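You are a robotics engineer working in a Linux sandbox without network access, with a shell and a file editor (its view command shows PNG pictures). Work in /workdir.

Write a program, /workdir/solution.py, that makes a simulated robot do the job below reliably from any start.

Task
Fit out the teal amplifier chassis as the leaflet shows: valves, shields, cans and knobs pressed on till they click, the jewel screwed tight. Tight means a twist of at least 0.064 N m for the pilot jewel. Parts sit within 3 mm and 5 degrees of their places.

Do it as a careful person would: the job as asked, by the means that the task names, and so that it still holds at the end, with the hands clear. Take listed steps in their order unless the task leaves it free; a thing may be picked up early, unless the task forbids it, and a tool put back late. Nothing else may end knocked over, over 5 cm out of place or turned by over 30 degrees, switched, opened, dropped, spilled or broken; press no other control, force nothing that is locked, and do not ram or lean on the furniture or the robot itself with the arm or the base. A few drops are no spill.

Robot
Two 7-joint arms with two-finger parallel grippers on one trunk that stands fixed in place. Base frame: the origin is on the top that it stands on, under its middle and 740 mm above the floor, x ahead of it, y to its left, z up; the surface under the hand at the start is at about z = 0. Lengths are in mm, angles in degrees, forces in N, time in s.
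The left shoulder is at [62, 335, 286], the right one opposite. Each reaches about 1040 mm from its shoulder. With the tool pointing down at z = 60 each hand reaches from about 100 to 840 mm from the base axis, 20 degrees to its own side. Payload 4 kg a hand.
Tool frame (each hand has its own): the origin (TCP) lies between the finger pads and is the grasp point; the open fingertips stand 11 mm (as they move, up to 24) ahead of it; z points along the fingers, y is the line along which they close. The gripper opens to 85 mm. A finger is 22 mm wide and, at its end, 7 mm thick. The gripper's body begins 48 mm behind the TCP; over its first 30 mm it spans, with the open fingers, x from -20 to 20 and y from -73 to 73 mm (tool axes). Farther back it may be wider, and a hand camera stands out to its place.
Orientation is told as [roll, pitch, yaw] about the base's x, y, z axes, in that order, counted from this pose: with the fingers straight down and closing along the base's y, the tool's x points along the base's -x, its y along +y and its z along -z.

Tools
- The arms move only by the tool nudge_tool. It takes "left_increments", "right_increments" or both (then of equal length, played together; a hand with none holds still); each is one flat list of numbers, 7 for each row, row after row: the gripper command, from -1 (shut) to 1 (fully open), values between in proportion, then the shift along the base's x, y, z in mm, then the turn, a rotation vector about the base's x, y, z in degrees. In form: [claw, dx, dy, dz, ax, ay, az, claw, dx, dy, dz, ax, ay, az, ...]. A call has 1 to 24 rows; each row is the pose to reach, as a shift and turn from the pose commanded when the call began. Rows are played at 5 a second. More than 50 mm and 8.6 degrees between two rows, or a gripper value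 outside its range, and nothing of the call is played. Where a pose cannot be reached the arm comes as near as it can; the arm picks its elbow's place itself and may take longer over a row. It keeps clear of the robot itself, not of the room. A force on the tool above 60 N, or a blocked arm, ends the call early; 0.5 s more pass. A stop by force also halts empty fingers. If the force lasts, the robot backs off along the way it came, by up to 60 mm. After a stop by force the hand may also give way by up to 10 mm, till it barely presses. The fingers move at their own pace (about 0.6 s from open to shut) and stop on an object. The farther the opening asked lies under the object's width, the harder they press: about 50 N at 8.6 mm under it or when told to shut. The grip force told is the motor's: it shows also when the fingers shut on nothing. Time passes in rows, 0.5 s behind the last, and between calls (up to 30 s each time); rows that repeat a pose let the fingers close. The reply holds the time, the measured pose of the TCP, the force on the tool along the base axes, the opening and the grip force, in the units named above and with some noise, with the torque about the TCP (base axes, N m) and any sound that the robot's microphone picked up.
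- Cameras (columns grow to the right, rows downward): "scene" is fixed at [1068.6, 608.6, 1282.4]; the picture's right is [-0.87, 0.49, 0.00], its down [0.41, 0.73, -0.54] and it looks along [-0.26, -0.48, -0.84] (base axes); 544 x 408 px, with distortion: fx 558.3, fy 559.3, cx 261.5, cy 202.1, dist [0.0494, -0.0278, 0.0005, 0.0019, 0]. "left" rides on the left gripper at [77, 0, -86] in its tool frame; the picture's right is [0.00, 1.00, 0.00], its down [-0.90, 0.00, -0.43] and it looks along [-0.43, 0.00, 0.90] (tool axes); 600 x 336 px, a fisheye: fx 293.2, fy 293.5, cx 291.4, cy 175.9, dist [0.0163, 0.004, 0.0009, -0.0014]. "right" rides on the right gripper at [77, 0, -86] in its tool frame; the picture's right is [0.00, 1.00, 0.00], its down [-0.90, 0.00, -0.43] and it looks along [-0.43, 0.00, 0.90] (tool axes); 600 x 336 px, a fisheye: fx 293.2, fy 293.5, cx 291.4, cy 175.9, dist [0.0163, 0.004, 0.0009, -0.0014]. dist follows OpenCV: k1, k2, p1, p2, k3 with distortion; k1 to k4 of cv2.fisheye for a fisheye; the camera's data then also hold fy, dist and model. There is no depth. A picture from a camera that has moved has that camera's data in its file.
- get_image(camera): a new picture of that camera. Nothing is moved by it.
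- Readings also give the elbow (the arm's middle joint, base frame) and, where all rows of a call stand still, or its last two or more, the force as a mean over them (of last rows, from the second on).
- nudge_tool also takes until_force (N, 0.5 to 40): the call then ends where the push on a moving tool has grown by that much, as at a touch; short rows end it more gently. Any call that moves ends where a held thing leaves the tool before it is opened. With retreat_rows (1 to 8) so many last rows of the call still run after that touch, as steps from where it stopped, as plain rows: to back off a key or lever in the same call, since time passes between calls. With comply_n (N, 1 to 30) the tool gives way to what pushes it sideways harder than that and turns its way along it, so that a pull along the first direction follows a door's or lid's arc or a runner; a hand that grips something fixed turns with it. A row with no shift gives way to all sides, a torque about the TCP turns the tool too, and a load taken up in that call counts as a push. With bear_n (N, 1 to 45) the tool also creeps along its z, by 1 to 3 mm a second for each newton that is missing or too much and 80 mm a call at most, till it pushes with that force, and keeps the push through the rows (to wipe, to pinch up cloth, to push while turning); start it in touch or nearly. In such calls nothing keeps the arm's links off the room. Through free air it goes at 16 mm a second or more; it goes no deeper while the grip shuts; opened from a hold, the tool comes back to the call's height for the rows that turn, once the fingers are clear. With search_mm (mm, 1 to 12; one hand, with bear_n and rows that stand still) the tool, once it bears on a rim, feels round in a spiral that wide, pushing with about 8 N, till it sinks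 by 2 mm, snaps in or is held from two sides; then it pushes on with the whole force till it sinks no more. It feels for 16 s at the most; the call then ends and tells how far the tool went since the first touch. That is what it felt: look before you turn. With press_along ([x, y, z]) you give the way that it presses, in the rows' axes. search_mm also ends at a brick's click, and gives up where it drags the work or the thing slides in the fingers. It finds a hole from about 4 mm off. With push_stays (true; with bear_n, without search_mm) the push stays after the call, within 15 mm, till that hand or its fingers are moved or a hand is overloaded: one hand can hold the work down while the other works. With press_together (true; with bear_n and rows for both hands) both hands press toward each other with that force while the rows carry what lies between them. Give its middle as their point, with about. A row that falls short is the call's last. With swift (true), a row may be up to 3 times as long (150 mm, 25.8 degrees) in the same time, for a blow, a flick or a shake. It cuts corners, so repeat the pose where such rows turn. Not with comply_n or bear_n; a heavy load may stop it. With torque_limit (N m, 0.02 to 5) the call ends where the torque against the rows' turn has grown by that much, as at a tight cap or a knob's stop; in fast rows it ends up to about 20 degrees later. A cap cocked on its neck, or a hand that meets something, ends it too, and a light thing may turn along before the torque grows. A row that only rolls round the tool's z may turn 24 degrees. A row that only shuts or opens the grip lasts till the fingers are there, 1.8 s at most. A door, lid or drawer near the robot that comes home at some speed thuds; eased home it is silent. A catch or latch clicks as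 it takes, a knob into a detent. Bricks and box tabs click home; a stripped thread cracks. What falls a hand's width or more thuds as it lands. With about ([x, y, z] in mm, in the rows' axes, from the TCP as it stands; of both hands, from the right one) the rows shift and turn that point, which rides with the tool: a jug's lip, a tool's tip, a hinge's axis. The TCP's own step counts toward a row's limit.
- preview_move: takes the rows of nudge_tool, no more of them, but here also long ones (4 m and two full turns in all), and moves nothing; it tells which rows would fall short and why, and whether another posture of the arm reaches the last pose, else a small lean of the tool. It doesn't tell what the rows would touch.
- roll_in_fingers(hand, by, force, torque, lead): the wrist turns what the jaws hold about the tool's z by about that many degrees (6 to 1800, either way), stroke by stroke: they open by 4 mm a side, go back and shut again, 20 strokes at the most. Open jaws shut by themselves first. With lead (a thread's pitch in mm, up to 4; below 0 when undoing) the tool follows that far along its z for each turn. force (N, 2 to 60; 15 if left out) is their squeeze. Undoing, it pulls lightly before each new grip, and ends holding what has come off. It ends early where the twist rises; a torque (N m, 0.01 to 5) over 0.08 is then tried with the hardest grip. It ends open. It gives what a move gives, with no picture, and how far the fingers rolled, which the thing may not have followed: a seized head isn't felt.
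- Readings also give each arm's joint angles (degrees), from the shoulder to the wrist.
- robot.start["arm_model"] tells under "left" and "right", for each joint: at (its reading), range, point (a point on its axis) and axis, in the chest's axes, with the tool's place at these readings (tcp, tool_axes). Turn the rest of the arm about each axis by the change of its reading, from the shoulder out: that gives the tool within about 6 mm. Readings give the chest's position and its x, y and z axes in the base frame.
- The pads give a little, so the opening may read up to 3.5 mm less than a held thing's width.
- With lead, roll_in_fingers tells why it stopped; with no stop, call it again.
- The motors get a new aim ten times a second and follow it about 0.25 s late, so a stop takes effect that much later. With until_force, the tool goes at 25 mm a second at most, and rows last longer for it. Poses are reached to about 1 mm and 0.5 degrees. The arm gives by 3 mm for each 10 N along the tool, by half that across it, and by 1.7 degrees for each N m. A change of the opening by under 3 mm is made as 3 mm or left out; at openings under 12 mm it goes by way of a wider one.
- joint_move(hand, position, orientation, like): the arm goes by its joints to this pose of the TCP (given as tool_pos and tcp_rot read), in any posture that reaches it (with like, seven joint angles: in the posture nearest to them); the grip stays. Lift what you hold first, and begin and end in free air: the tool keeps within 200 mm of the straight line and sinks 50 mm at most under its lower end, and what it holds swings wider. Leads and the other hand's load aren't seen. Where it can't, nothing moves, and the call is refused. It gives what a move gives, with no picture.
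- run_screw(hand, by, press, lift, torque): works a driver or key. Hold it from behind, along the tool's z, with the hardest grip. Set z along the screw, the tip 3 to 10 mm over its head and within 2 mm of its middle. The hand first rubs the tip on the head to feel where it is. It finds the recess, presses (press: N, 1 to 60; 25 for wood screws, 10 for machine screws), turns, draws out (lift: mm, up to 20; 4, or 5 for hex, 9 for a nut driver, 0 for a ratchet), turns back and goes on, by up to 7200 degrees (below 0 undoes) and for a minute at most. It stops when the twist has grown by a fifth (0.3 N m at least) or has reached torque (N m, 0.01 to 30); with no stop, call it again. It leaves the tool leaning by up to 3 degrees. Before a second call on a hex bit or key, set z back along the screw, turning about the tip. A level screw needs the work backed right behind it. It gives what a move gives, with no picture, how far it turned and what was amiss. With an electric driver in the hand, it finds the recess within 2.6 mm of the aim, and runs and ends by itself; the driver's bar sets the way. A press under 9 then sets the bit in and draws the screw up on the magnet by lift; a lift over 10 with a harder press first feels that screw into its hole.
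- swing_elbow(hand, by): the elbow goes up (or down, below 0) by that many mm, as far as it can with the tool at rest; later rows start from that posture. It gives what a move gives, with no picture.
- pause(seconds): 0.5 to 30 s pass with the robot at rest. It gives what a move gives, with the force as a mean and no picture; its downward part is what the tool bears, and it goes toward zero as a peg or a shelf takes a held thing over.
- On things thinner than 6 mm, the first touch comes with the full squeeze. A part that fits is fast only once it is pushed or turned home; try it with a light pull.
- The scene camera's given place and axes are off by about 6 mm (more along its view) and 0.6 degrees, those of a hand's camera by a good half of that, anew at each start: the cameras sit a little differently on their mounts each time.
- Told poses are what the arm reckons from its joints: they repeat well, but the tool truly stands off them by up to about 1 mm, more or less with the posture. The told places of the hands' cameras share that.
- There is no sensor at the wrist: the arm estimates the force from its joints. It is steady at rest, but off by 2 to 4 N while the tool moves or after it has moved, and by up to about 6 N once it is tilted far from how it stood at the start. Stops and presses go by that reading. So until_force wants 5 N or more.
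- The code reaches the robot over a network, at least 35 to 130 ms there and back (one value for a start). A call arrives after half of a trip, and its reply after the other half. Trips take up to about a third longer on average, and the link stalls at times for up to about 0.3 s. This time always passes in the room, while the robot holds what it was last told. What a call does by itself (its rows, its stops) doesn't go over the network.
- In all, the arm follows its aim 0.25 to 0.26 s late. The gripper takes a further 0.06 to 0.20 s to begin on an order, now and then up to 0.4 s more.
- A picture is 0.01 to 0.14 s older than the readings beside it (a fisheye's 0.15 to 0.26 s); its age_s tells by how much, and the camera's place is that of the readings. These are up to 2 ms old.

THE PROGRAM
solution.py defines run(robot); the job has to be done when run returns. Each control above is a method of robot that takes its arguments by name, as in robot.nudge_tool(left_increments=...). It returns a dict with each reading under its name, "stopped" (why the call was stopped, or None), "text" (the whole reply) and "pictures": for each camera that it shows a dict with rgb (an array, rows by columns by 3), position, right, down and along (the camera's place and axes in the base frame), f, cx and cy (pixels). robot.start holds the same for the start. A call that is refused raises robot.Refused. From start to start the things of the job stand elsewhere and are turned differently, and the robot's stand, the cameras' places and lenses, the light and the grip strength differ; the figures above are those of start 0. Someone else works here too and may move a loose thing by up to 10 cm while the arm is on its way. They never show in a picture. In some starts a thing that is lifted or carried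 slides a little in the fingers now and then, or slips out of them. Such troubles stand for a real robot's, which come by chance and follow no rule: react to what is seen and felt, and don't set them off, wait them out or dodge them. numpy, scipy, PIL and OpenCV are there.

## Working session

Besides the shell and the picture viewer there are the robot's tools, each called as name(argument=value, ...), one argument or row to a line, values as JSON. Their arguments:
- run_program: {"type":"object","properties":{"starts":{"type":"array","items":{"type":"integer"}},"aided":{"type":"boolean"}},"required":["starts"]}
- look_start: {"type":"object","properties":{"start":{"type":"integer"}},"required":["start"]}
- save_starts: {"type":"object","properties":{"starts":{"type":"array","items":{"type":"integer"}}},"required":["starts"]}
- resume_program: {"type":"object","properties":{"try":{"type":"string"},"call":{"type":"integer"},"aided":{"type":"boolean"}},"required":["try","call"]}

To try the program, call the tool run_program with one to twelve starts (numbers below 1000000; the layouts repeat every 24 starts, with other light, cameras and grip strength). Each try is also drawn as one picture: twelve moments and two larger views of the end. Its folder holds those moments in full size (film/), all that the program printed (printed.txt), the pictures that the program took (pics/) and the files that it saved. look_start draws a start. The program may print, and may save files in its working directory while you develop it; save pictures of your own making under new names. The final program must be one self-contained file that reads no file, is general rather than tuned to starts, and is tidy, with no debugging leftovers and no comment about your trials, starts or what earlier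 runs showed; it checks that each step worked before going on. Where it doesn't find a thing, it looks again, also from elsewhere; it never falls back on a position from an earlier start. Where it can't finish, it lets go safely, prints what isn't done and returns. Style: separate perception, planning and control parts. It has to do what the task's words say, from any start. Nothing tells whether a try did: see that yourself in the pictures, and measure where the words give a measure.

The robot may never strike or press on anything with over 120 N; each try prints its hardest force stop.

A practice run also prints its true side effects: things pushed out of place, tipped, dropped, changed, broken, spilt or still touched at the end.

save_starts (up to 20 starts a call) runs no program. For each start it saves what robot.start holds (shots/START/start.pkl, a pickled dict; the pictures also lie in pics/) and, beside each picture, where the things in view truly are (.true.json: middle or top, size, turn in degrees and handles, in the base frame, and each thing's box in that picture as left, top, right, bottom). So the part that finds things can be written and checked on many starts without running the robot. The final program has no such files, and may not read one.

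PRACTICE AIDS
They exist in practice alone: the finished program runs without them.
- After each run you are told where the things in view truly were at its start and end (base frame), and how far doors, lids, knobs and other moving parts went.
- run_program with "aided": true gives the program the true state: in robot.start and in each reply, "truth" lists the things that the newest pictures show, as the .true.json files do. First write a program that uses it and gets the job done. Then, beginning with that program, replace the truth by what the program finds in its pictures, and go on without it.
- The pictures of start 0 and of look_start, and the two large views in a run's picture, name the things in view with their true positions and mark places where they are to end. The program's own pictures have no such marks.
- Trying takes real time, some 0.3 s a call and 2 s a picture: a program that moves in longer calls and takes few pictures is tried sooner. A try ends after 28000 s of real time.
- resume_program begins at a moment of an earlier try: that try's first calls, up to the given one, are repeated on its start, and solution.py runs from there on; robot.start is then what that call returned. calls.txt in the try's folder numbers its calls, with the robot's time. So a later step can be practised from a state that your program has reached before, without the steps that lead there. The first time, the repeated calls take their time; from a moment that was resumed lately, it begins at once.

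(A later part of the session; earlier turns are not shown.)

```bash
cd /workdir && cat src/a_models.py src/b1_camera.py src/b2_network.py
```

```text
"""Fit out the valve amplifier chassis as its leaflet shows.

The file has five parts: models of the things, perception, planning, control and the job itself.
The table of the segmentation network's weights closes it. Lengths are in mm, angles in degrees,
forces in N. Poses are 4 x 4 matrices in the base frame.
"""
import base64
import collections
import contextlib
import functools
import itertools
import lzma
from dataclasses import dataclass, field

import cv2
import numpy as np
from scipy.optimize import least_squares
from scipy.spatial.transform import Rotation

# ======================================================================================
# Models
# ======================================================================================

UP = np.array([0.0, 0.0, 1.0])
TOOL_DOWN = np.diag([-1.0, 1.0, -1.0])


def unit(v):
    v = np.asarray(v, float)
    return v / np.maximum(np.linalg.norm(v, axis=-1, keepdims=True), 1e-9)


def dot(a, b):
    return np.sum(a * b, axis=-1)


def angle_between(a, b):
    return np.degrees(np.arccos(np.clip(dot(unit(a), unit(b)), -1, 1)))


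def wrap(angle):
    return (angle + 180) % 360 - 180


def heading_of(vector):
    return np.degrees(np.arctan2(vector[..., 1], vector[..., 0]))


def turn(axis, angle):
    """Rotation matrices about an axis; the angle may be an array."""
    vectors = np.asarray(angle, float)[..., None] * unit(axis)
    return Rotation.from_rotvec(vectors.reshape(-1, 3), degrees=True).as_matrix().reshape(vectors.shape + (3,))


def turn_vector(rotation):
    return Rotation.from_matrix(rotation).as_rotvec(degrees=True)


def pose_of(position, rotation):
    position, rotation = np.asarray(position, float), np.asarray(rotation, float)
    pose = np.zeros(np.broadcast_shapes(position.shape[:-1], rotation.shape[:-2]) + (4, 4))
    pose[..., :3, :3], pose[..., :3, 3], pose[..., 3, 3] = rotation, position, 1
    return pose


def shifted(pose, offset):
    return pose_of(pose[..., :3, 3] + offset, pose[..., :3, :3])


def apply(pose, points):
    return np.asarray(points, float) @ np.swapaxes(pose[..., :3, :3], -1, -2) + pose[..., None, :3, 3]


def frame_along(axis):
    """A rotation whose z is the axis and whose y is level."""
    level = np.cross(UP, axis)
    y = unit(level) if np.linalg.norm(level) > 1e-6 else np.array([0.0, 1.0, 0.0])
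    return np.stack([np.cross(y, axis), y, axis], axis=-1)


@dataclass(frozen=True, eq=False)
class Kind:
    """A solid of revolution: convex pieces, each a list of (height over the foot, radius)."""
    name: str
    pieces: tuple
    plug: float = 0.0
    hold: tuple = (0.0, 0.0)
    width: float = 0.0

    @property
    def length(self):
        return self.pieces[-1][-1][0]

    @property
    def radius(self):
        return max(r for piece in self.pieces for _, r in piece)


RECTIFIER = Kind("rectifier valve", (((0, 9), (11, 9)), ((11, 16.3), (31, 16.3)),
                                     ((31, 15.6), (67, 15.6), (73, 12.5), (77.5, 7), (79, 2))), 11, (11, 68), 32)
POWER_VALVE = Kind("power valve", (((0, 9), (11, 9)), ((11, 18.5), (31, 18.5)),
                                   ((31, 18), (78, 18), (85, 14.5), (91, 8), (93, 2))), 11, (11, 80), 37)
SMALL_VALVE = Kind("small valve", (((0, 5.5), (7, 5.5)), ((7, 9.8), (45, 9.8), (50, 7.5), (53, 3), (55, 0.8))),
                   7, (7, 46), 20)
SHIELD = Kind("valve shield", (((0, 13.4), (62, 13.4)),), 0, (0, 62), 27)
CAN = Kind("capacitor can", (((0, 9), (11, 9)), ((11, 15.7), (59, 15.7))), 11, (11, 59), 31.5)
KNOB = Kind("control knob", (((0, 13.3), (3, 13.3)), ((3, 11.6), (20, 10.8))), 0, (3, 20), 24)
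JEWEL = Kind("pilot jewel", (((0, 11), (13, 11)), ((13, 9.6), (17, 9.2), (20.5, 5.5), (22, 1))), 0, (0, 15), 23)
BIG_SOCKET = Kind("big socket", (((0, 16.6),),))
SMALL_SOCKET = Kind("small socket", (((0, 11.3),),))
SHAFT = Kind("shaft", (((0, 6), (3, 6)), ((3, 3), (15, 3))))
STUD = Kind("stud", (((0, 10), (3, 10)), ((3, 4.5), (11, 4.5))))
BIG_RING = Kind("big holder ring", (((0, 19), (12, 19)),))
SMALL_RING = Kind("small holder ring", (((0, 15.5), (8, 15.5)),))
LEAD_PLUG = Kind("test lead's plug", (((0, 2.5), (15, 5.5)), ((15, 7.3), (49, 7.3)), ((49, 3.2), (79, 3.2))))
PART_KINDS = (RECTIFIER, POWER_VALVE, SMALL_VALVE, SHIELD, CAN, KNOB, JEWEL)
KINDS = PART_KINDS + (BIG_SOCKET, SMALL_SOCKET, SHAFT, STUD, BIG_RING, SMALL_RING, LEAD_PLUG)
MOUNT_FOOT = {BIG_SOCKET: 69.0, SMALL_SOCKET: 65.0, SHAFT: 57.0, STUD: 57.0}


@dataclass(eq=False)
class Body:
    """A thing of some kind in its place; the axis runs from its foot to its top."""
    kind: Kind
    centre: np.ndarray
    axis: np.ndarray = field(default_factory=UP.copy)
    sureness: float = 0.0
    evidence: int = 0

    def at(self, height):
        return self.centre + (np.asarray(height, float)[..., None] - self.kind.length / 2) * self.axis

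    @property
    def tilt(self):
        return float(angle_between(self.axis, UP))

    @property
    def rests_flat(self):
        return self.tilt < 1.5 or abs(self.tilt - 90) < 1.5 and self.kind.length > 2 * self.kind.radius

    @property
    def frame(self):
        return pose_of(self.centre, frame_along(self.axis))

    def span(self, direction):
        """The body's extent along its axis or across it, whichever is nearer to a direction."""
        return self.kind.length if abs(self.axis @ direction) > 0.7 else 2 * self.kind.radius

    def overlaps(self, other):
        """Whether two bodies lie so deep in each other that they cannot both be there."""
        own, others = (body.at(np.linspace(0.25, 0.75, 7) * body.kind.length) for body in (self, other))
        return np.linalg.norm(own[:, None] - others, axis=-1).min() < 0.6 * (self.kind.radius + other.kind.radius)

    def moved(self, pose):
        return Body(self.kind, apply(pose, [self.centre])[0], pose[:3, :3] @ self.axis)


def level_pose(x, y, yaw):
    return pose_of(np.stack(np.broadcast_arrays(x, y, 0.0), axis=-1), turn(UP, yaw))


def standing(kind, foot):
    return Body(kind, np.asarray(foot, float) + UP * kind.length / 2)


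def lying(kind, point, heading):
    return Body(kind, np.asarray(point, float) + UP * kind.width / 2, turn(UP, heading)[:, 0])


class Obstacles:
    """Boxes, given as (pose, half size), and bodies, with the distance of spheres from them."""

    def __init__(self, boxes=(), bodies=()):
        self.solids = [(pose, np.asarray(half, float)) for pose, half in boxes]
        for body in bodies:
            for piece in body.kind.pieces:
                low, high = piece[0][0], piece[-1][0]
                self.solids.append((pose_of(body.at((low + high) / 2), frame_along(body.axis)),
                                    np.array([max(r for _, r in piece), (high - low) / 2])))

    def distances(self, centres, radii, enough=15.0):
        """Each sphere's distance from the nearest solid, up to `enough`."""
        points = np.ascontiguousarray(centres.reshape(-1, 3).T, np.float32)
        radii = np.broadcast_to(radii, centres.shape[:-1]).astype(np.float32).ravel()
        result = np.full(len(radii), enough, np.float32)
        low, high = (points - radii).min(axis=1, initial=np.inf), (points + radii).max(axis=1, initial=-np.inf)
        for pose, half in self.solids:
            middle, bound = pose[:3, 3], abs(pose[:3, :3]) @ (half if len(half) == 3 else half[[0, 0, 1]]) + enough
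            if np.all(middle + bound > low) and np.all(middle - bound < high):
                near = np.flatnonzero(points[2] - radii < np.float32(middle[2] + bound[2]))
                for k in (0, 1):
                    near = near[abs(points[k, near] - middle[k]) - radii[near] < bound[k]]
                local = abs(pose[:3, :3].T @ (points[:, near] - middle[:, None]))
                out = (local if len(half) == 3 else np.array([np.hypot(*local[:2]), local[2]])) - half[:, None]
                distance = np.linalg.norm(np.maximum(out, 0), axis=0) + np.minimum(out.max(axis=0), 0)
                result[near] = np.minimum(result[near], distance - radii[near])
        return result.reshape(centres.shape[:-1])

    def gap(self, poses, spheres, enough=15.0):
        """For each pose, the least distance of the spheres (x, y, z, radius) that ride with it."""
        batches = np.array_split(poses.reshape(-1, 4, 4), poses.size // 20000 + 1)
        gaps = [self.distances(apply(batch, spheres[:, :3]), spheres[:, 3], enough).min(axis=-1) for batch in batches]
        return np.concatenate(gaps).reshape(poses.shape[:-2])


BOARD_TOP = 12.0
DECK_TOP = 57.0
# Boxes of the chassis in its own frame, as (middle, half size): the deck and two transformers.
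CHASSIS_BOXES = (((0, 0, 34.5), (185, 100, 22.5)), ((-139, 68, 84.5), (32, 23, 27.5)), ((148.5, 68, 84.5), (25, 23, 27.5)))


@dataclass(frozen=True)
class Place:
    """A place on the deck: the part that goes there, the mount that takes it, and the seated foot's height."""
    kind: Kind
    mount: Kind
    xy: tuple
    seat: float

    @property
    def rim(self):
        """How high over its seat the part stands when it misses the mount's mouth."""
        return MOUNT_FOOT[self.mount] + self.mount.length - self.seat

    @property
    def seated(self):
        return standing(self.kind, (*self.xy, self.seat))


SMALL_XY = ((0, 2), (62, 2), (124, 2))
LEAFLET_STEPS = (
    (Place(RECTIFIER, BIG_SOCKET, (-56, 66), 58),) + tuple(Place(POWER_VALVE, BIG_SOCKET, (x, 66), 58) for x in (12, 80)),
    tuple(Place(SMALL_VALVE, SMALL_SOCKET, xy, 58) for xy in SMALL_XY),
    tuple(Place(SHIELD, SMALL_SOCKET, xy, 57) for xy in SMALL_XY),
    tuple(Place(CAN, BIG_SOCKET, (x, -4), 58) for x in (-140, -72)),
    (Place(JEWEL, STUD, (-140, -66), 59.5),) + tuple(Place(KNOB, SHAFT, (x, -62), 60) for x in (-50, 12, 74, 136)),
)
PART_COUNT = sum(map(len, LEAFLET_STEPS))
MOUNTS = {place.xy: standing(place.mount, (*place.xy, MOUNT_FOOT[place.mount])) for step in LEAFLET_STEPS for place in step}

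# The board in its own frame: half its size and the rings that it carries.
BOARD_HALF = (158.0, 379.0, 6.0)
BOARD_RINGS = [standing(BIG_RING if y < 0 or (x, y) == (-115, 260) else SMALL_RING, (x, y, BOARD_TOP))
               for x in (-115, -40) for y in (-335, -260, 260, 335)]
LEAFLET_HALF, LEAFLET_LEAN = (6.0, 211.0, 148.5), 27.0
LEAD_THICKNESS = 4.0

FULL_OPENING = 85.0
PAD_LENGTH = 37.5
PAD_HALF_WIDTH = 11.0
CAMERA_IN_TOOL = pose_of([77, 0, -86], np.array([[0, 1, 0], [-0.9029, 0, -0.4298], [-0.4298, 0, 0.9029]]).T)


def tip_ahead(opening):
    """How far the fingertips stand ahead of the TCP; the fingers swing on 57 mm links."""
    return 24.3 - 57 + np.sqrt(57 ** 2 - (opening / 2 - 5.4) ** 2)


# ======================================================================================
# Perception
# ======================================================================================

def small_pose(values):
    """A pose from a shift and a rotation vector."""
    return pose_of(values[:3], Rotation.from_rotvec(values[3:], degrees=True).as_matrix())


class Fisheye:
    """The lens of a hand camera; points and rays are in the camera's axes."""

    def __init__(self, picture):
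        self.focal = np.array([picture["f"], picture["fy"]])
        self.middle = np.array([picture["cx"], picture["cy"]])
        self.terms = np.append(picture["dist"][::-1], 1)

    def project(self, points):
        off_axis = np.arctan2(np.linalg.norm(points[..., :2], axis=-1), points[..., 2])
        bent = off_axis * np.polyval(self.terms, off_axis ** 2)
        return unit(points[..., :2]) * bent[..., None] * self.focal + self.middle

    def rays(self, pixels):
        flat = (pixels - self.middle) / self.focal
        off_axis = bent = np.linalg.norm(flat, axis=-1, keepdims=True)
        for _ in range(5):
            off_axis = bent / np.polyval(self.terms, off_axis ** 2)
        return np.concatenate([unit(flat) * np.sin(off_axis), np.cos(off_axis)], axis=-1)


def finger_mask(lens, mount, opening, shape, load=None):
    """The pixels that the hand's own fingers may cover, and a load between them (in the tool's frame)."""
    tip, half = tip_ahead(opening), opening / 2
    blocks = ([(x, half + y, tip - back) for x in (-12, 12) for y, back in ((-0.5, -1), (8, -1), (15, 7), (-0.5, 39), (15, 39))],
              [(x, half + y, tip - back) for x in (-15, 15) for y, back in ((-1, 36), (16, 32), (30, 42), (32, 56), (0, 56))],
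              [(x, y, z) for x in (-20, 20) for y, z in ((half - 1, tip - 38), (half + 12, tip - 38), (4, -70), (30, -70))],
              [(x, y, z) for x in (-12, 12) for y, z in ((half + 28, tip - 42), (half, tip - 50), (30, -80),
                                                         (62 + opening / 7, -62 - opening / 5))])
    if load:
        corners = np.array(list(itertools.product((-1, 1), repeat=3)))
        blocks += (apply(load.frame, corners * np.add([load.kind.radius, load.kind.radius, load.kind.length / 2], 4)),)
    mask = np.zeros(shape, np.uint8)
    for block in blocks:
        for side in (1, -1):
            corners = apply(np.linalg.inv(CAMERA_IN_TOOL @ mount), np.array(block) * [1, side, 1])
            cv2.fillConvexPoly(mask, cv2.convexHull(np.round(lens.project(corners)).astype(np.int32)), 1)
    return cv2.dilate(mask, np.ones((5, 5))) > 0


# The network is a small U-net. A layer adds to its input ("same"), halves the picture ("down") or
# doubles it ("up"), and has so many filters, each of which is used in four quarter turns.
LAYERS = (("same", 8), ("down", 12), ("same", 12), ("down", 16), ("same", 16), ("down", 20), ("same", 20), ("same", 20),
          ("up", 16), ("same", 16), ("up", 12), ("same", 12), ("up", 8), ("same", 8), ("same", 8))
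CLASSES = ("background",) + KINDS + ("leaflet", "cloth")


@functools.cache
def network_filters():
    """The filters and biases: of the first layer, of LAYERS, and of the four outputs from coarse to fine."""
    widths = [8] + [width for _, width in LAYERS]
    shapes = [(4, 4, 3, 1, 8)] + [(3, 3, a, 4, b) for a, b in itertools.pairwise(widths)]
    shapes += [(1, 1, width, 4, len(CLASSES) + 3) for width in (20, 16, 12, 8)]
    data, offset, filters = lzma.decompress(base64.b85decode("".join(WEIGHTS.split()))), 0, []
    for shape in shapes:
        numbers = np.frombuffer(data, "<f4", 1 + shape[-1], offset)
        steps = np.frombuffer(data, np.int8, int(np.prod(shape)), offset + numbers.nbytes)
        offset += numbers.nbytes + steps.nbytes
        copies = [np.rot90(np.roll(steps.reshape(shape) * numbers[0], k, 3), k) for k in range(4)]
        filters.append((np.stack(copies, axis=-1).reshape(*shape[:2], -1, 4 * shape[-1]), np.repeat(numbers[1:], 4)))
    return filters


def convolve(maps, weights, bias, stride=1):
    padded = np.pad(maps, ((1, 1), (1, 1), (0, 0)))
    rows, columns = maps.shape[:2]
    result = np.tile(bias, (rows // stride, columns // stride, 1))
    for i, j in np.ndindex(weights.shape[:2]):
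        result += padded[i:i + rows:stride, j:j + columns:stride] @ weights[i, j]
    return result


def read_out(fields):
    """Output fields, each in four quarter turns, as plain levels and, from the last two, the two parts of two arrows."""
    fields = fields.reshape(*fields.shape[:-1], -1, 4)
    arrows = (fields[..., -2:, [0, 3]] - fields[..., -2:, [2, 1]]) / 2
    return np.concatenate([fields[..., :-2, :].mean(axis=-1), arrows[..., 0, :], arrows[..., 1, :]], axis=-1)


def segment(rgb):
    """For each cell of 2 x 2 pixels: the chance of each class, the way to its thing's middle and that thing's axis."""
    filters = network_filters()
    outputs = iter(filters[-4:])
    maps, skipped, total = convolve((np.sqrt(rgb / np.float32(255)) - 0.6) * 4, *filters[0], stride=2), [], 0
    for (step, _), layer in zip(LAYERS, filters[1:]):
        active = np.maximum(maps, 0)
        if step == "same":
            maps = maps + convolve(active, *layer)
        elif step == "down":
            skipped.append(maps)
            maps = convolve(cv2.resize(active, None, fx=0.5, fy=0.5), *layer)
        else:
            total = cv2.resize(total + active @ read_out(next(outputs)[0][0, 0]), None, fx=2, fy=2)
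            maps = skipped.pop() + convolve(active, *layer).repeat(2, axis=0).repeat(2, axis=1)
    weights, bias = next(outputs)
    total += np.maximum(maps, 0) @ read_out(weights[0, 0]) + read_out(bias)
    odds = np.exp(total[..., :-5] - total[..., :-5].max(axis=-1, keepdims=True))
    return odds / odds.sum(axis=-1, keepdims=True), total[..., -4:-2] * 8, total[..., [-2, -1, -5]]
```

```bash
cd /workdir && cat src/b3_view.py src/b4_fit.py src/b5_bench.py
```

```text
PIXELS_PER_MM = 1.5


@dataclass(eq=False)
class Camera:
    """A hand camera. The mount is its true pose in its told one."""
    mount: np.ndarray = field(default_factory=lambda: np.eye(4))


@dataclass(eq=False)
class Sighting:
    """A thing in one view: its cells by kind, the ray to its middle and its axis (short where unsure)."""
    view: "View"
    cells: np.ndarray
    local_ray: np.ndarray
    local_axis: np.ndarray

    @property
    def kind(self):
        return KINDS[int(np.argmax(self.cells))]

    @property
    def ray(self):
        return self.view.pose[:3, :3] @ self.local_ray

    @property
    def axis(self):
        return self.view.pose[:3, :3] @ self.local_axis

    def at_height(self, z):
        return self.view.eye + self.ray * (z - self.view.eye[2]) / min(self.ray[2], -0.01)


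class View:
    """What the network finds in a hand camera's picture of things that lie at about some distance."""

    def __init__(self, picture, camera, opening, distance, load=None):
        self.camera, self.lens, self.range = camera, Fisheye(picture), 1.7 * distance
        axes = np.column_stack([picture["right"], picture["down"], picture["along"]])
        self.told = pose_of(picture["position"], Rotation.from_matrix(axes).as_matrix())
        rgb = np.ascontiguousarray(picture["rgb"])
        scale = min(PIXELS_PER_MM * distance / picture["f"], 1.4)
        size = [16 * round(pixels * scale / 16) for pixels in rgb.shape[1::-1]]
        chances, to_middle, axes = segment(cv2.resize(rgb, size, interpolation=cv2.INTER_AREA if scale < 0.9 else cv2.INTER_LINEAR))
        self.cell = 2 * np.divide(rgb.shape[1::-1], size)
        hidden = finger_mask(self.lens, camera.mount, opening, rgb.shape[:2], load) | (cv2.blur(rgb, (5, 5)).max(axis=-1) < 3)
        self.clear = cv2.resize(hidden.astype(np.float32), chances.shape[1::-1], interpolation=cv2.INTER_AREA) == 0
        self.clear[[0, -1]] = self.clear[:, [0, -1]] = False
        cells = np.dstack(np.indices(self.clear.shape)[::-1])
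        self.part_chance = chances[..., 1:1 + len(PART_KINDS)].sum(axis=-1)
        fixture_chance = chances[..., 1:1 + len(KINDS)].sum(axis=-1) - self.part_chance
        self.sightings, self.outlines = [], {}
        for loose, chance, usable in ((True, self.part_chance, self.clear),
                                      (False, fixture_chance, self.clear & (self.part_chance < 0.3))):
            inside = usable & (chance > 0.5)
            self.sightings += self._group((cells + to_middle)[inside], chances[inside], axes[inside])
            self.outlines[loose] = self._trace(chance, usable, cells, cells + to_middle)
        self.percent = np.round(100 * chances).astype(np.uint8)

    @property
    def pose(self):
        return self.told @ self.camera.mount

    @property
    def eye(self):
        return self.pose[:3, 3]

    def _rays(self, cells):
        return self.lens.rays((cells + 0.5) * self.cell - 0.5)

    def _group(self, votes, chances, axes):
        """Things are where many cells agree on a middle."""
        margin = 12
        heap = np.zeros(np.add(self.clear.shape, 2 * margin), np.float32)
        np.add.at(heap, tuple(np.clip(np.round(votes[:, ::-1]).astype(int) + margin, 0, np.subtract(heap.shape, 1)).T), 1)
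        heap = cv2.GaussianBlur(heap, (0, 0), 2)
        peaks = np.argwhere((heap == cv2.dilate(heap, np.ones((9, 9)))) & (heap > 0.35))[:, ::-1] - margin
        if not len(peaks):
            return []
        distances = np.linalg.norm(votes[:, None] - peaks, axis=-1)
        sightings = []
        for k in range(len(peaks)):
            members = (distances.argmin(axis=1) == k) & (distances[:, k] < 7)
            if members.sum() >= 12:
                ray = self._rays(np.median(votes[members], axis=0))
                to_ray = turn(np.cross(UP, ray), angle_between(UP, ray))
                sightings.append(Sighting(self, chances[members, 1:1 + len(KINDS)].sum(axis=0), ray,
                                          to_ray @ axes[members].mean(axis=0)))
        return sightings

    def _trace(self, chance, usable, cells, votes):
        """Rays to where the chance passes one half, and to the middle of the thing that each point belongs to."""
        points, middles = [], []
        for a, b in itertools.permutations((slice(1, None), slice(None, -1))):
            for inner, outer in ((a, b), ((slice(None), a), (slice(None), b))):
                edge = usable[inner] & usable[outer] & (chance[inner] > 0.5) & (chance[outer] <= 0.5)
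                share = (chance[inner][edge] - 0.5) / (chance[inner][edge] - chance[outer][edge])
                points.append(cells[inner][edge] + share[:, None] * (cells[outer][edge] - cells[inner][edge]))
                middles.append(votes[inner][edge])
        return self._rays(np.concatenate(points)), self._rays(np.concatenate(middles))

    def sample(self, values, points):
        """A map's values where points appear, and whether each point is within range and in the picture's clear part."""
        local = (np.asarray(points) - self.eye) @ self.pose[:3, :3]
        cells = np.clip((self.lens.project(local) + 0.5) / self.cell, 0, np.subtract(self.clear.shape[::-1], 1)).astype(int)
        rows, columns = cells[..., 1], cells[..., 0]
        return values[rows, columns], self.clear[rows, columns] & (np.linalg.norm(local, axis=-1) < self.range)

    def chance_of(self, name):
        return self.percent[..., CLASSES.index(name)] / np.float32(100)

    def outline_near(self, body, reach, most=70):
        """Rays (camera axes) of the outline points that belong to a body and lie within reach of its outline."""
        rays, middles = self.outlines[body.kind in PART_KINDS]
        local = body.moved(np.linalg.inv(self.pose))
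        rays = rays[np.linalg.norm(middles * np.linalg.norm(local.centre) - local.centre, axis=1)
                    < reach + 6 + body.kind.length / 6]
        rays = rays[abs(outline_gap(local, np.zeros(3), rays)) < reach]
        return rays[np.linspace(0, len(rays) - 1, min(len(rays), most)).astype(int)]


def outline_gap(body, eyes, rays):
    """How far each ray passes outside a body's outline; below 0 it meets the body."""
    around = np.linspace(0, 2 * np.pi, 32, endpoint=False)
    across = unit(np.cross(rays, body.axis + 1e-6))
    lengthwise = np.cross(rays, across)
    foot = body.at(0) - eyes
    beside = dot(across, foot)[:, None] * np.cos(around) + dot(lengthwise, foot)[:, None] * np.sin(around)
    rise = (lengthwise @ body.axis)[:, None] * np.sin(around)
    girth = np.sqrt(np.maximum(1 - rise ** 2, 0))
    extents = [functools.reduce(np.maximum, (height * rise + radius * girth for height, radius in piece))
               for piece in body.kind.pieces]
    return np.min([-(beside + extent).min(axis=1) for extent in extents], axis=0)


Fit = collections.namedtuple("Fit", "values explained covariance")


def fit_outlines(build, spread, views, reaches=(6, 2.5)):
    """Fit the values, from zero, for which the bodies of build(values) match the outlines in the views.

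    The spread tells how far each value is expected to be from zero. The fit tells how many outline points it explains.
    """
    fit = Fit(np.zeros(len(spread)), 0, None)
    for reach in reaches:
        traced = [[view.outline_near(body, reach) for view in views] for body in build(fit.values)]
        count = sum(len(rays) for per_view in traced for rays in per_view)

        def misfit(trial):
            bodies, poses = build(trial), [view.pose for view in views]
            gaps = [outline_gap(body, np.repeat([pose[:3, 3] for pose in poses], [len(rays) for rays in per_view], axis=0),
                                np.concatenate([rays @ pose[:3, :3].T for rays, pose in zip(per_view, poses)]))
                    for body, per_view in zip(bodies, traced)]
            gaps = np.concatenate(gaps) / (reach / 5)
            return np.concatenate([np.sign(gaps) * np.sqrt(np.log1p(gaps ** 2)) * reach / 5, trial / spread])

        if count < 8:
            return Fit(fit.values, 0, None)
        result = least_squares(misfit, fit.values, x_scale=spread, ftol=1e-3, max_nfev=12)
        fit = Fit(result.x, int(np.sum(abs(result.fun[:count]) < 0.7)), np.linalg.inv(result.jac.T @ result.jac))
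    return fit


def fit_body(body, views, spread=(6, 6, 6, 20, 20), **options):
    """A body fitted to its outlines, and the number of points that it explains."""
    frame = frame_along(body.axis)

    def build(values):
        return [Body(body.kind, body.centre + values[:3], unit(frame @ [*np.radians(values[3:]), 1]))]

    fit = fit_outlines(build, np.array(spread, float), views, **options)
    return build(fit.values)[0], fit.explained


def meeting_point(sightings):
    """The point nearest to the sightings' rays, and its largest distance from one of them."""
    across = np.array([np.eye(3) - np.outer(s.ray, s.ray) for s in sightings])
    eyes = np.array([s.view.eye for s in sightings])
    point = np.linalg.lstsq(across.sum(axis=0), np.einsum("nij,nj->i", across, eyes), rcond=None)[0]
    return point, np.linalg.norm(np.einsum("nij,nj->ni", across, point - eyes), axis=1).max()


def match_sightings(sightings):
    """Group the sightings of one thing from different views, the best borne out groups first."""
    eyes, rays = np.array([s.view.eye for s in sightings]), np.array([s.ray for s in sightings])
    shares = unit([s.cells for s in sightings])
    groups = []
    for i, j in itertools.combinations(range(len(sightings)), 2):
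        if shares[i] @ shares[j] < 0.4 or sightings[i].view is sightings[j].view or angle_between(rays[i], rays[j]) < 10:
            continue
        point, miss = meeting_point([sightings[i], sightings[j]])
        if miss < 5 and 0 < point[2] < 125:
            misses = np.linalg.norm(np.cross(point - eyes, rays), axis=1)
            near = [k for k in np.argsort(-misses) if misses[k] < 8 and shares[k] @ (shares[i] + shares[j]) > 0.6]
            group = list({sightings[k].view: k for k in near}.values())
            groups.append((np.sum(1 - misses[group] / 12) - max(point[2] - 35, 0) / 200, group))
    free, result = set(range(len(sightings))), []
    for _, group in sorted(groups, reverse=True):
        if len(group) > 1 and free.issuperset(group):
            free -= set(group)
            result.append([sightings[k] for k in group])
    return result


def body_from(group, views):
    """The body that a group of sightings shows; its `sureness` tells how clear it is which end is its foot."""
    kind = KINDS[int(np.argmax(sum(s.cells for s in group)))]
    centre, voted = meeting_point(group)[0], sum(s.axis for s in group)
    start = Body(kind, centre, unit(voted))
    if np.linalg.norm(voted) < 0.75 * len(group):
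        trials = [start] + [Body(kind, centre, turn(UP, yaw)[:, 0]) for yaw in range(0, 180, 20)]
        start = max(trials, key=lambda trial: sum(len(view.outline_near(trial, 2.5, 1000)) for view in views))
    body, explained = fit_body(start, views)
    if body.axis @ voted < 0:
        body, explained = fit_body(Body(kind, body.centre, -body.axis), views)
    body.sureness, body.evidence = float(body.axis @ voted), explained
    return body


def find_layout(template, views):
    """The level pose in which most of a template's bodies are sighted, and how many of them are."""
    heights = {body.kind: body.centre[2] for body in template}
    sightings = [s for view in views for s in view.sightings if s.kind in heights and s.ray[2] < -0.45]
    if len(sightings) < 2:
        return None, 0
    points = np.array([s.at_height(heights[s.kind])[:2] for s in sightings])
    own = np.array([body.centre[:2] for body in template])
    alike = np.array([[s.kind is body.kind for body in template] for s in sightings])
    best = (0, None, None)
    for yaw in range(0, 360, 2):
        origins = (points[:, None] - own @ turn(UP, yaw)[:2, :2].T)[alike]
        support = np.maximum(1 - np.sum((origins[:, None] - origins) ** 2, axis=-1) / 14 ** 2, 0)
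        k = np.argmax(support.sum(axis=1))
        if support[k].sum() > best[0]:
            best = (support[k].sum(), level_pose(*np.average(origins, 0, support[k]), yaw), support[k] > 0)
    return best[1], len(set(np.nonzero(alike)[1][best[2]]))


def fit_layout(pose, template, views, reaches=(8, 4, 2)):
    """A template's level pose, refined, and the number of outline points that it explains."""
    def build(values):
        return [body.moved(pose @ level_pose(*values)) for body in template]

    fit = fit_outlines(build, np.array([5, 5, 2]), views, reaches)
    return pose @ level_pose(*fit.values), fit.explained


class Tracker:
    """A Kalman filter for the chassis' level pose and the mounts of the two cameras, fed with close views of the chassis.

    A view tells where its camera is in relation to the chassis. The arm's own reckoning is a little off, differently
    in each posture, and the chassis creeps as it is worked on.
    """

    MOUNT_SPREAD, ARM_SPREAD = np.repeat((4, 0.8), 3), np.repeat((0.6, 0.18), 3)
    CREEP, NUDGE = 0.1, 5.0

    def __init__(self, cameras):
        self.cameras = cameras
        self.covariance = np.diag(np.concatenate([np.zeros(3), self.MOUNT_SPREAD, self.MOUNT_SPREAD]) ** 2)

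    def loosen(self, distance):
        """Allow for the chassis having moved by about some distance."""
        self.covariance[:3, :3] += np.diag([distance, distance, distance / 4]) ** 2

    def correct(self, chassis, landmarks, view, reaches):
        """The chassis' pose after taking in a view; the cameras' mounts are corrected on the way."""
        seen = np.linalg.inv(view.pose) @ chassis

        def build(values):
            return [body.moved(view.pose @ np.linalg.inv(small_pose(values)) @ seen) for body in landmarks]

        fit = fit_outlines(build, 1.5 * self.MOUNT_SPREAD, [view], reaches)
        if fit.explained < 50:
            return chassis
        effect = np.zeros((6, 3))
        effect[:3, :2], effect[:3, 2], effect[3:, 2] = seen[:3, :2], np.radians(np.cross(seen[:3, 3], seen[:3, 2])), seen[:3, 2]
        effect = np.hstack([-effect] + [np.eye(6) * (camera is view.camera) for camera in self.cameras])
        noise = fit.covariance + np.diag(self.ARM_SPREAD ** 2)
        self.loosen(self.CREEP)
        gain = self.covariance @ effect.T @ np.linalg.inv(effect @ self.covariance @ effect.T + noise)
        self.covariance -= gain @ effect @ self.covariance
        shift, *corrections = np.split(gain @ fit.values, (3, 9))
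        for camera, correction in zip(self.cameras, corrections):
            camera.mount = camera.mount @ small_pose(correction)
        return chassis @ level_pose(*shift)


def centred_in_hand(body, tool):
    """A body in the tool's frame, once the closing fingers have drawn it to their middle."""
    local = body.moved(np.linalg.inv(tool))
    return Body(body.kind, local.centre * [1, 0, 1], unit(local.axis * ([0, 1, 0] if abs(local.axis[1]) > 0.7 else [1, 0, 1])))


def find_held(expected, view, tool):
    """The part between the fingers in the tool's frame, where it may have slid or swung; None if it doesn't show."""
    pivot, across = expected.centre - expected.axis * (expected.axis @ (expected.centre - [0, 0, 12])), np.cross([0, 1, 0], expected.axis)

    def build(values):
        swing = turn([0, 1, 0], values[2])
        centre = pivot + swing @ (expected.centre - pivot) + values[0] * expected.axis + values[1] * across
        return [Body(expected.kind, centre + [0, values[3], 0], swing @ expected.axis).moved(tool)]

    values, explained, _ = fit_outlines(build, np.array([1.0, 0.4, 1.0, 0.3]), [view], (8, 4, 2))
    held = build(values)[0].moved(np.linalg.inv(tool))
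    return Body(held.kind, held.centre * [1, 0, 1], held.axis, evidence=explained) if explained > 15 else None


def settle(body, views):
    """A body that nearly stands or lies on the table, the board or the deck is taken to do so exactly."""
    for level in (0, BOARD_TOP, DECK_TOP):
        spot = (*body.centre[:2], level)
        for ideal, turns in ((standing(body.kind, spot), 0.01), (lying(body.kind, spot, heading_of(body.axis)), 10)):
            if abs(ideal.centre[2] - body.centre[2]) < 2.2 and angle_between(ideal.axis, body.axis) < 3 + 500 / body.kind.length:
                fitted = fit_body(ideal, views, (3, 3, 0.01, 0.01, turns), reaches=(2.5,))[0]
                return Body(body.kind, fitted.centre, fitted.axis, body.sureness, body.evidence)
    return body


def find_leaflet(views):
    """The box of the leaflet, which leans back from an edge on the table."""
    shares = np.array(list(itertools.product([0], *[(-1.12, -0.92, -0.4, 0, 0.4, 0.92, 1.12)] * 2)))
    signs = np.where(abs(shares).max(axis=1) < 1, 1, -1)
    lean = pose_of(np.zeros(3), turn([0, 1, 0], -LEAFLET_LEAN)) @ pose_of(UP * LEAFLET_HALF[2], np.eye(3))
    trials = np.array(list(itertools.product(range(150, 850, 40), range(-400, 401, 50), range(-80, 81, 10))), float)
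    for step in (12, 4, 1.5, 0):
        poses = level_pose(*trials.T) @ lean
        points, votes = apply(poses, shares * LEAFLET_HALF), 0
        for view in views:
            chance, shown = view.sample(view.chance_of("leaflet"), points)
            votes = votes + (shown * (chance - 0.3 * (signs > 0))) @ signs
        trials = trials[np.argmax(votes)] + np.array(list(itertools.product(range(-3, 4), repeat=3))) * [step, step, step / 4]
    return [(poses[np.argmax(votes)], LEAFLET_HALF)] if votes.max() > 12 else []


def find_cloth(views):
    """Boxes, strip by strip and layer upon layer, round the space that the views show to be filled with cloth."""
    columns = np.array(list(itertools.product(range(60, 1000, 10), range(-700, 700, 10))), np.float32)
    boxes = []
    for height in range(15, 230, 30):
        points = np.column_stack([columns, np.full(len(columns), height)])
        chances, shown = np.array([view.sample(view.chance_of("cloth"), points) for view in views]).transpose(1, 0, 2)
        columns = columns[(chances * shown).sum(axis=0) > np.maximum(0.75 * shown.sum(axis=0), 1.3)]
        for strip in np.unique(columns[:, 0] // 20):
            members = columns[columns[:, 0] // 20 == strip]
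            low, high = members.min(axis=0), members.max(axis=0)
            boxes.append((pose_of((*(low + high) / 2, height), np.eye(3)), (*(high - low) / 2 + 9, 22)))
    return boxes


class Bench:
    """What is known of the workplace: the poses of chassis and board, the scenery, the loose things and the fitted parts."""

    def __init__(self, cameras):
        self.chassis, self.board, self.tracker = None, None, Tracker(cameras)
        self.scenery, self.loose, self.fitted = [], [], []

    @property
    def part_count(self):
        return len(self.fitted) + sum(body.kind in PART_KINDS for body in self.loose)

    def seat(self, place):
        return place.seated.moved(self.chassis)

    def is_over_deck(self, point):
        local = apply(np.linalg.inv(self.chassis), [point])[0]
        return local[2] > DECK_TOP and np.all(abs(local[:2]) < CHASSIS_BOXES[0][1][:2])

    def landmarks(self):
        """What shows at each of the chassis' places, in its own frame."""
        return list({**MOUNTS, **{place.xy: place.seated for place in self.fitted}}.values())

    def chassis_boxes(self):
        return [(self.chassis @ pose_of(middle, np.eye(3)), half) for middle, half in CHASSIS_BOXES]

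    def obstacles(self, without=None, floor=True):
        boxes = self.chassis_boxes() + self.scenery
        if floor:
            boxes += [(pose_of((0, 0, LEAD_THICKNESS - 500), np.eye(3)), (2000, 2000, 500)),
                      (shifted(self.board, UP * BOARD_HALF[2]), BOARD_HALF)]
        bodies = [body.moved(self.chassis) for body in self.landmarks()] + [ring.moved(self.board) for ring in BOARD_RINGS]
        return Obstacles(boxes, bodies + [body for body in self.loose if body is not without])

    def locate_chassis(self, views):
        """Find the chassis in views of the whole bench. False if it doesn't show."""
        chassis, landmarks = find_layout(self.landmarks(), views)
        if landmarks >= 7:
            self.compare_chassis(fit_layout(chassis, self.landmarks(), views)[0])
        return landmarks >= 7

    def compare_chassis(self, pose):
        """Take a rough pose of the chassis for true if it is far from the one that has been tracked."""
        middles = [body.centre for body in MOUNTS.values()]
        if self.chassis is None or np.median(np.linalg.norm(apply(pose, middles) - apply(self.chassis, middles), axis=1)) > 4.5:
            self.chassis = pose
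            self.tracker.loosen(Tracker.NUDGE)

    def track_chassis(self, view, reaches=(8, 3, 1.5)):
        self.chassis = self.tracker.correct(self.chassis, self.landmarks(), view, reaches)

    def locate_furniture(self, views):
        """Find the board and the scenery in views of the whole bench. False if the board doesn't show."""
        board, rings = find_layout(BOARD_RINGS, views)
        if rings >= 4:
            self.board, self.scenery = fit_layout(board, BOARD_RINGS, views)[0], find_leaflet(views) + find_cloth(views)
        return rings >= 4

    def fitted_near(self, poses, spheres):
        """The places whose fitted parts some spheres may have touched; of two parts in one place, the outer one."""
        outer = {place.xy: place for place in self.fitted}.values()
        gaps = {place: Obstacles(bodies=[self.seat(place)]).gap(poses, spheres, 40).min() for place in outer}
        return [place for place, gap in gaps.items() if gap < max(min(gaps.values()), 0) + 10 and place.kind is not JEWEL]

    def refit_chassis(self, view):
        """Refine the chassis' pose by a close view. False if the view shows that the chassis stands far from it."""
        pose, explained = fit_layout(self.chassis, self.landmarks(), [view], (12, 6, 2.5))
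        landmarks = [body.moved(pose) for body in self.landmarks()]
        bare, shown = view.sample(view.chance_of("background"), [body.centre for body in landmarks])
        traced = sum(len(view.outline_near(body, 12)) for body in landmarks)
        if bare[shown].sum() > 0.3 * shown.sum() + 0.7 or explained < 0.4 * traced - 10:
            return False
        if explained > 100:
            self.compare_chassis(pose)
        self.track_chassis(view)
        return True

    def check_fitted(self, views):
        """Strike out the fitted parts whose mounts the views show to be bare."""
        for place in list(self.fitted):
            mouth = MOUNTS[place.xy].moved(self.chassis).at(place.mount.length)
            chances = [chance for chance, shown in (view.sample(view.chance_of(place.mount), mouth) for view in views) if shown]
            if sum(chance > 0.7 for chance in chances) >= max(2, 0.3 * len(chances)):
                self.fitted.remove(place)

    def _backing(self, body, views):
        """For each view that shows a body's place, how well it bears the body out."""
        points = body.at(np.array([0.3, 0.5, 0.7]) * body.kind.length)
        screen, result = Obstacles(self.chassis_boxes() + self.scenery), []
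        for view in views:
            chance, shown = view.sample(view.part_chance if body.kind in PART_KINDS else view.chance_of(body.kind), points)
            sight = body.centre + np.arange(15, 150, 8)[:, None] * unit(view.eye - body.centre)
            if shown[1] and screen.distances(sight, 0).min() > 0:
                result.append(chance[shown].mean())
        return result

    def update(self, views):
        """Take in the loose things that the views show, and forget those that they show to be gone. Returns the former."""
        sightings = [s for view in views for s in view.sightings
                     if s.kind in (*PART_KINDS, LEAD_PLUG) and np.linalg.norm(s.at_height(60) - view.eye) < view.range]
        taken = [body.moved(self.chassis) for body in self.landmarks() if body.kind in PART_KINDS]
        found = []
        for group in match_sightings(sightings):
            body = settle(body_from(group, [s.view for s in group]), [s.view for s in group])
            backing = self._backing(body, views)
            rivals = [other for other in taken if (body.kind, other.kind) != (SHIELD, SMALL_VALVE)] + found
            if body.evidence > 30 and backing and np.mean(backing) > 0.55 and not any(map(body.overlaps, rivals)):
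                found.append(body)
        for old in self.loose:
            for body in filter(old.overlaps, found):
                if body.kind is old.kind:
                    body.sureness += np.clip(old.sureness, 0, 0.7) * (body.axis @ old.axis)
                    body.axis, body.sureness = np.copysign(1, body.sureness) * body.axis, abs(body.sureness)
        kept = [(old, self._backing(old, views)) for old in self.loose if not any(map(old.overlaps, found))]
        self.loose = found + [old for old, backing in kept if len(backing) < 2 or max(backing) > 0.5]
        return found
```

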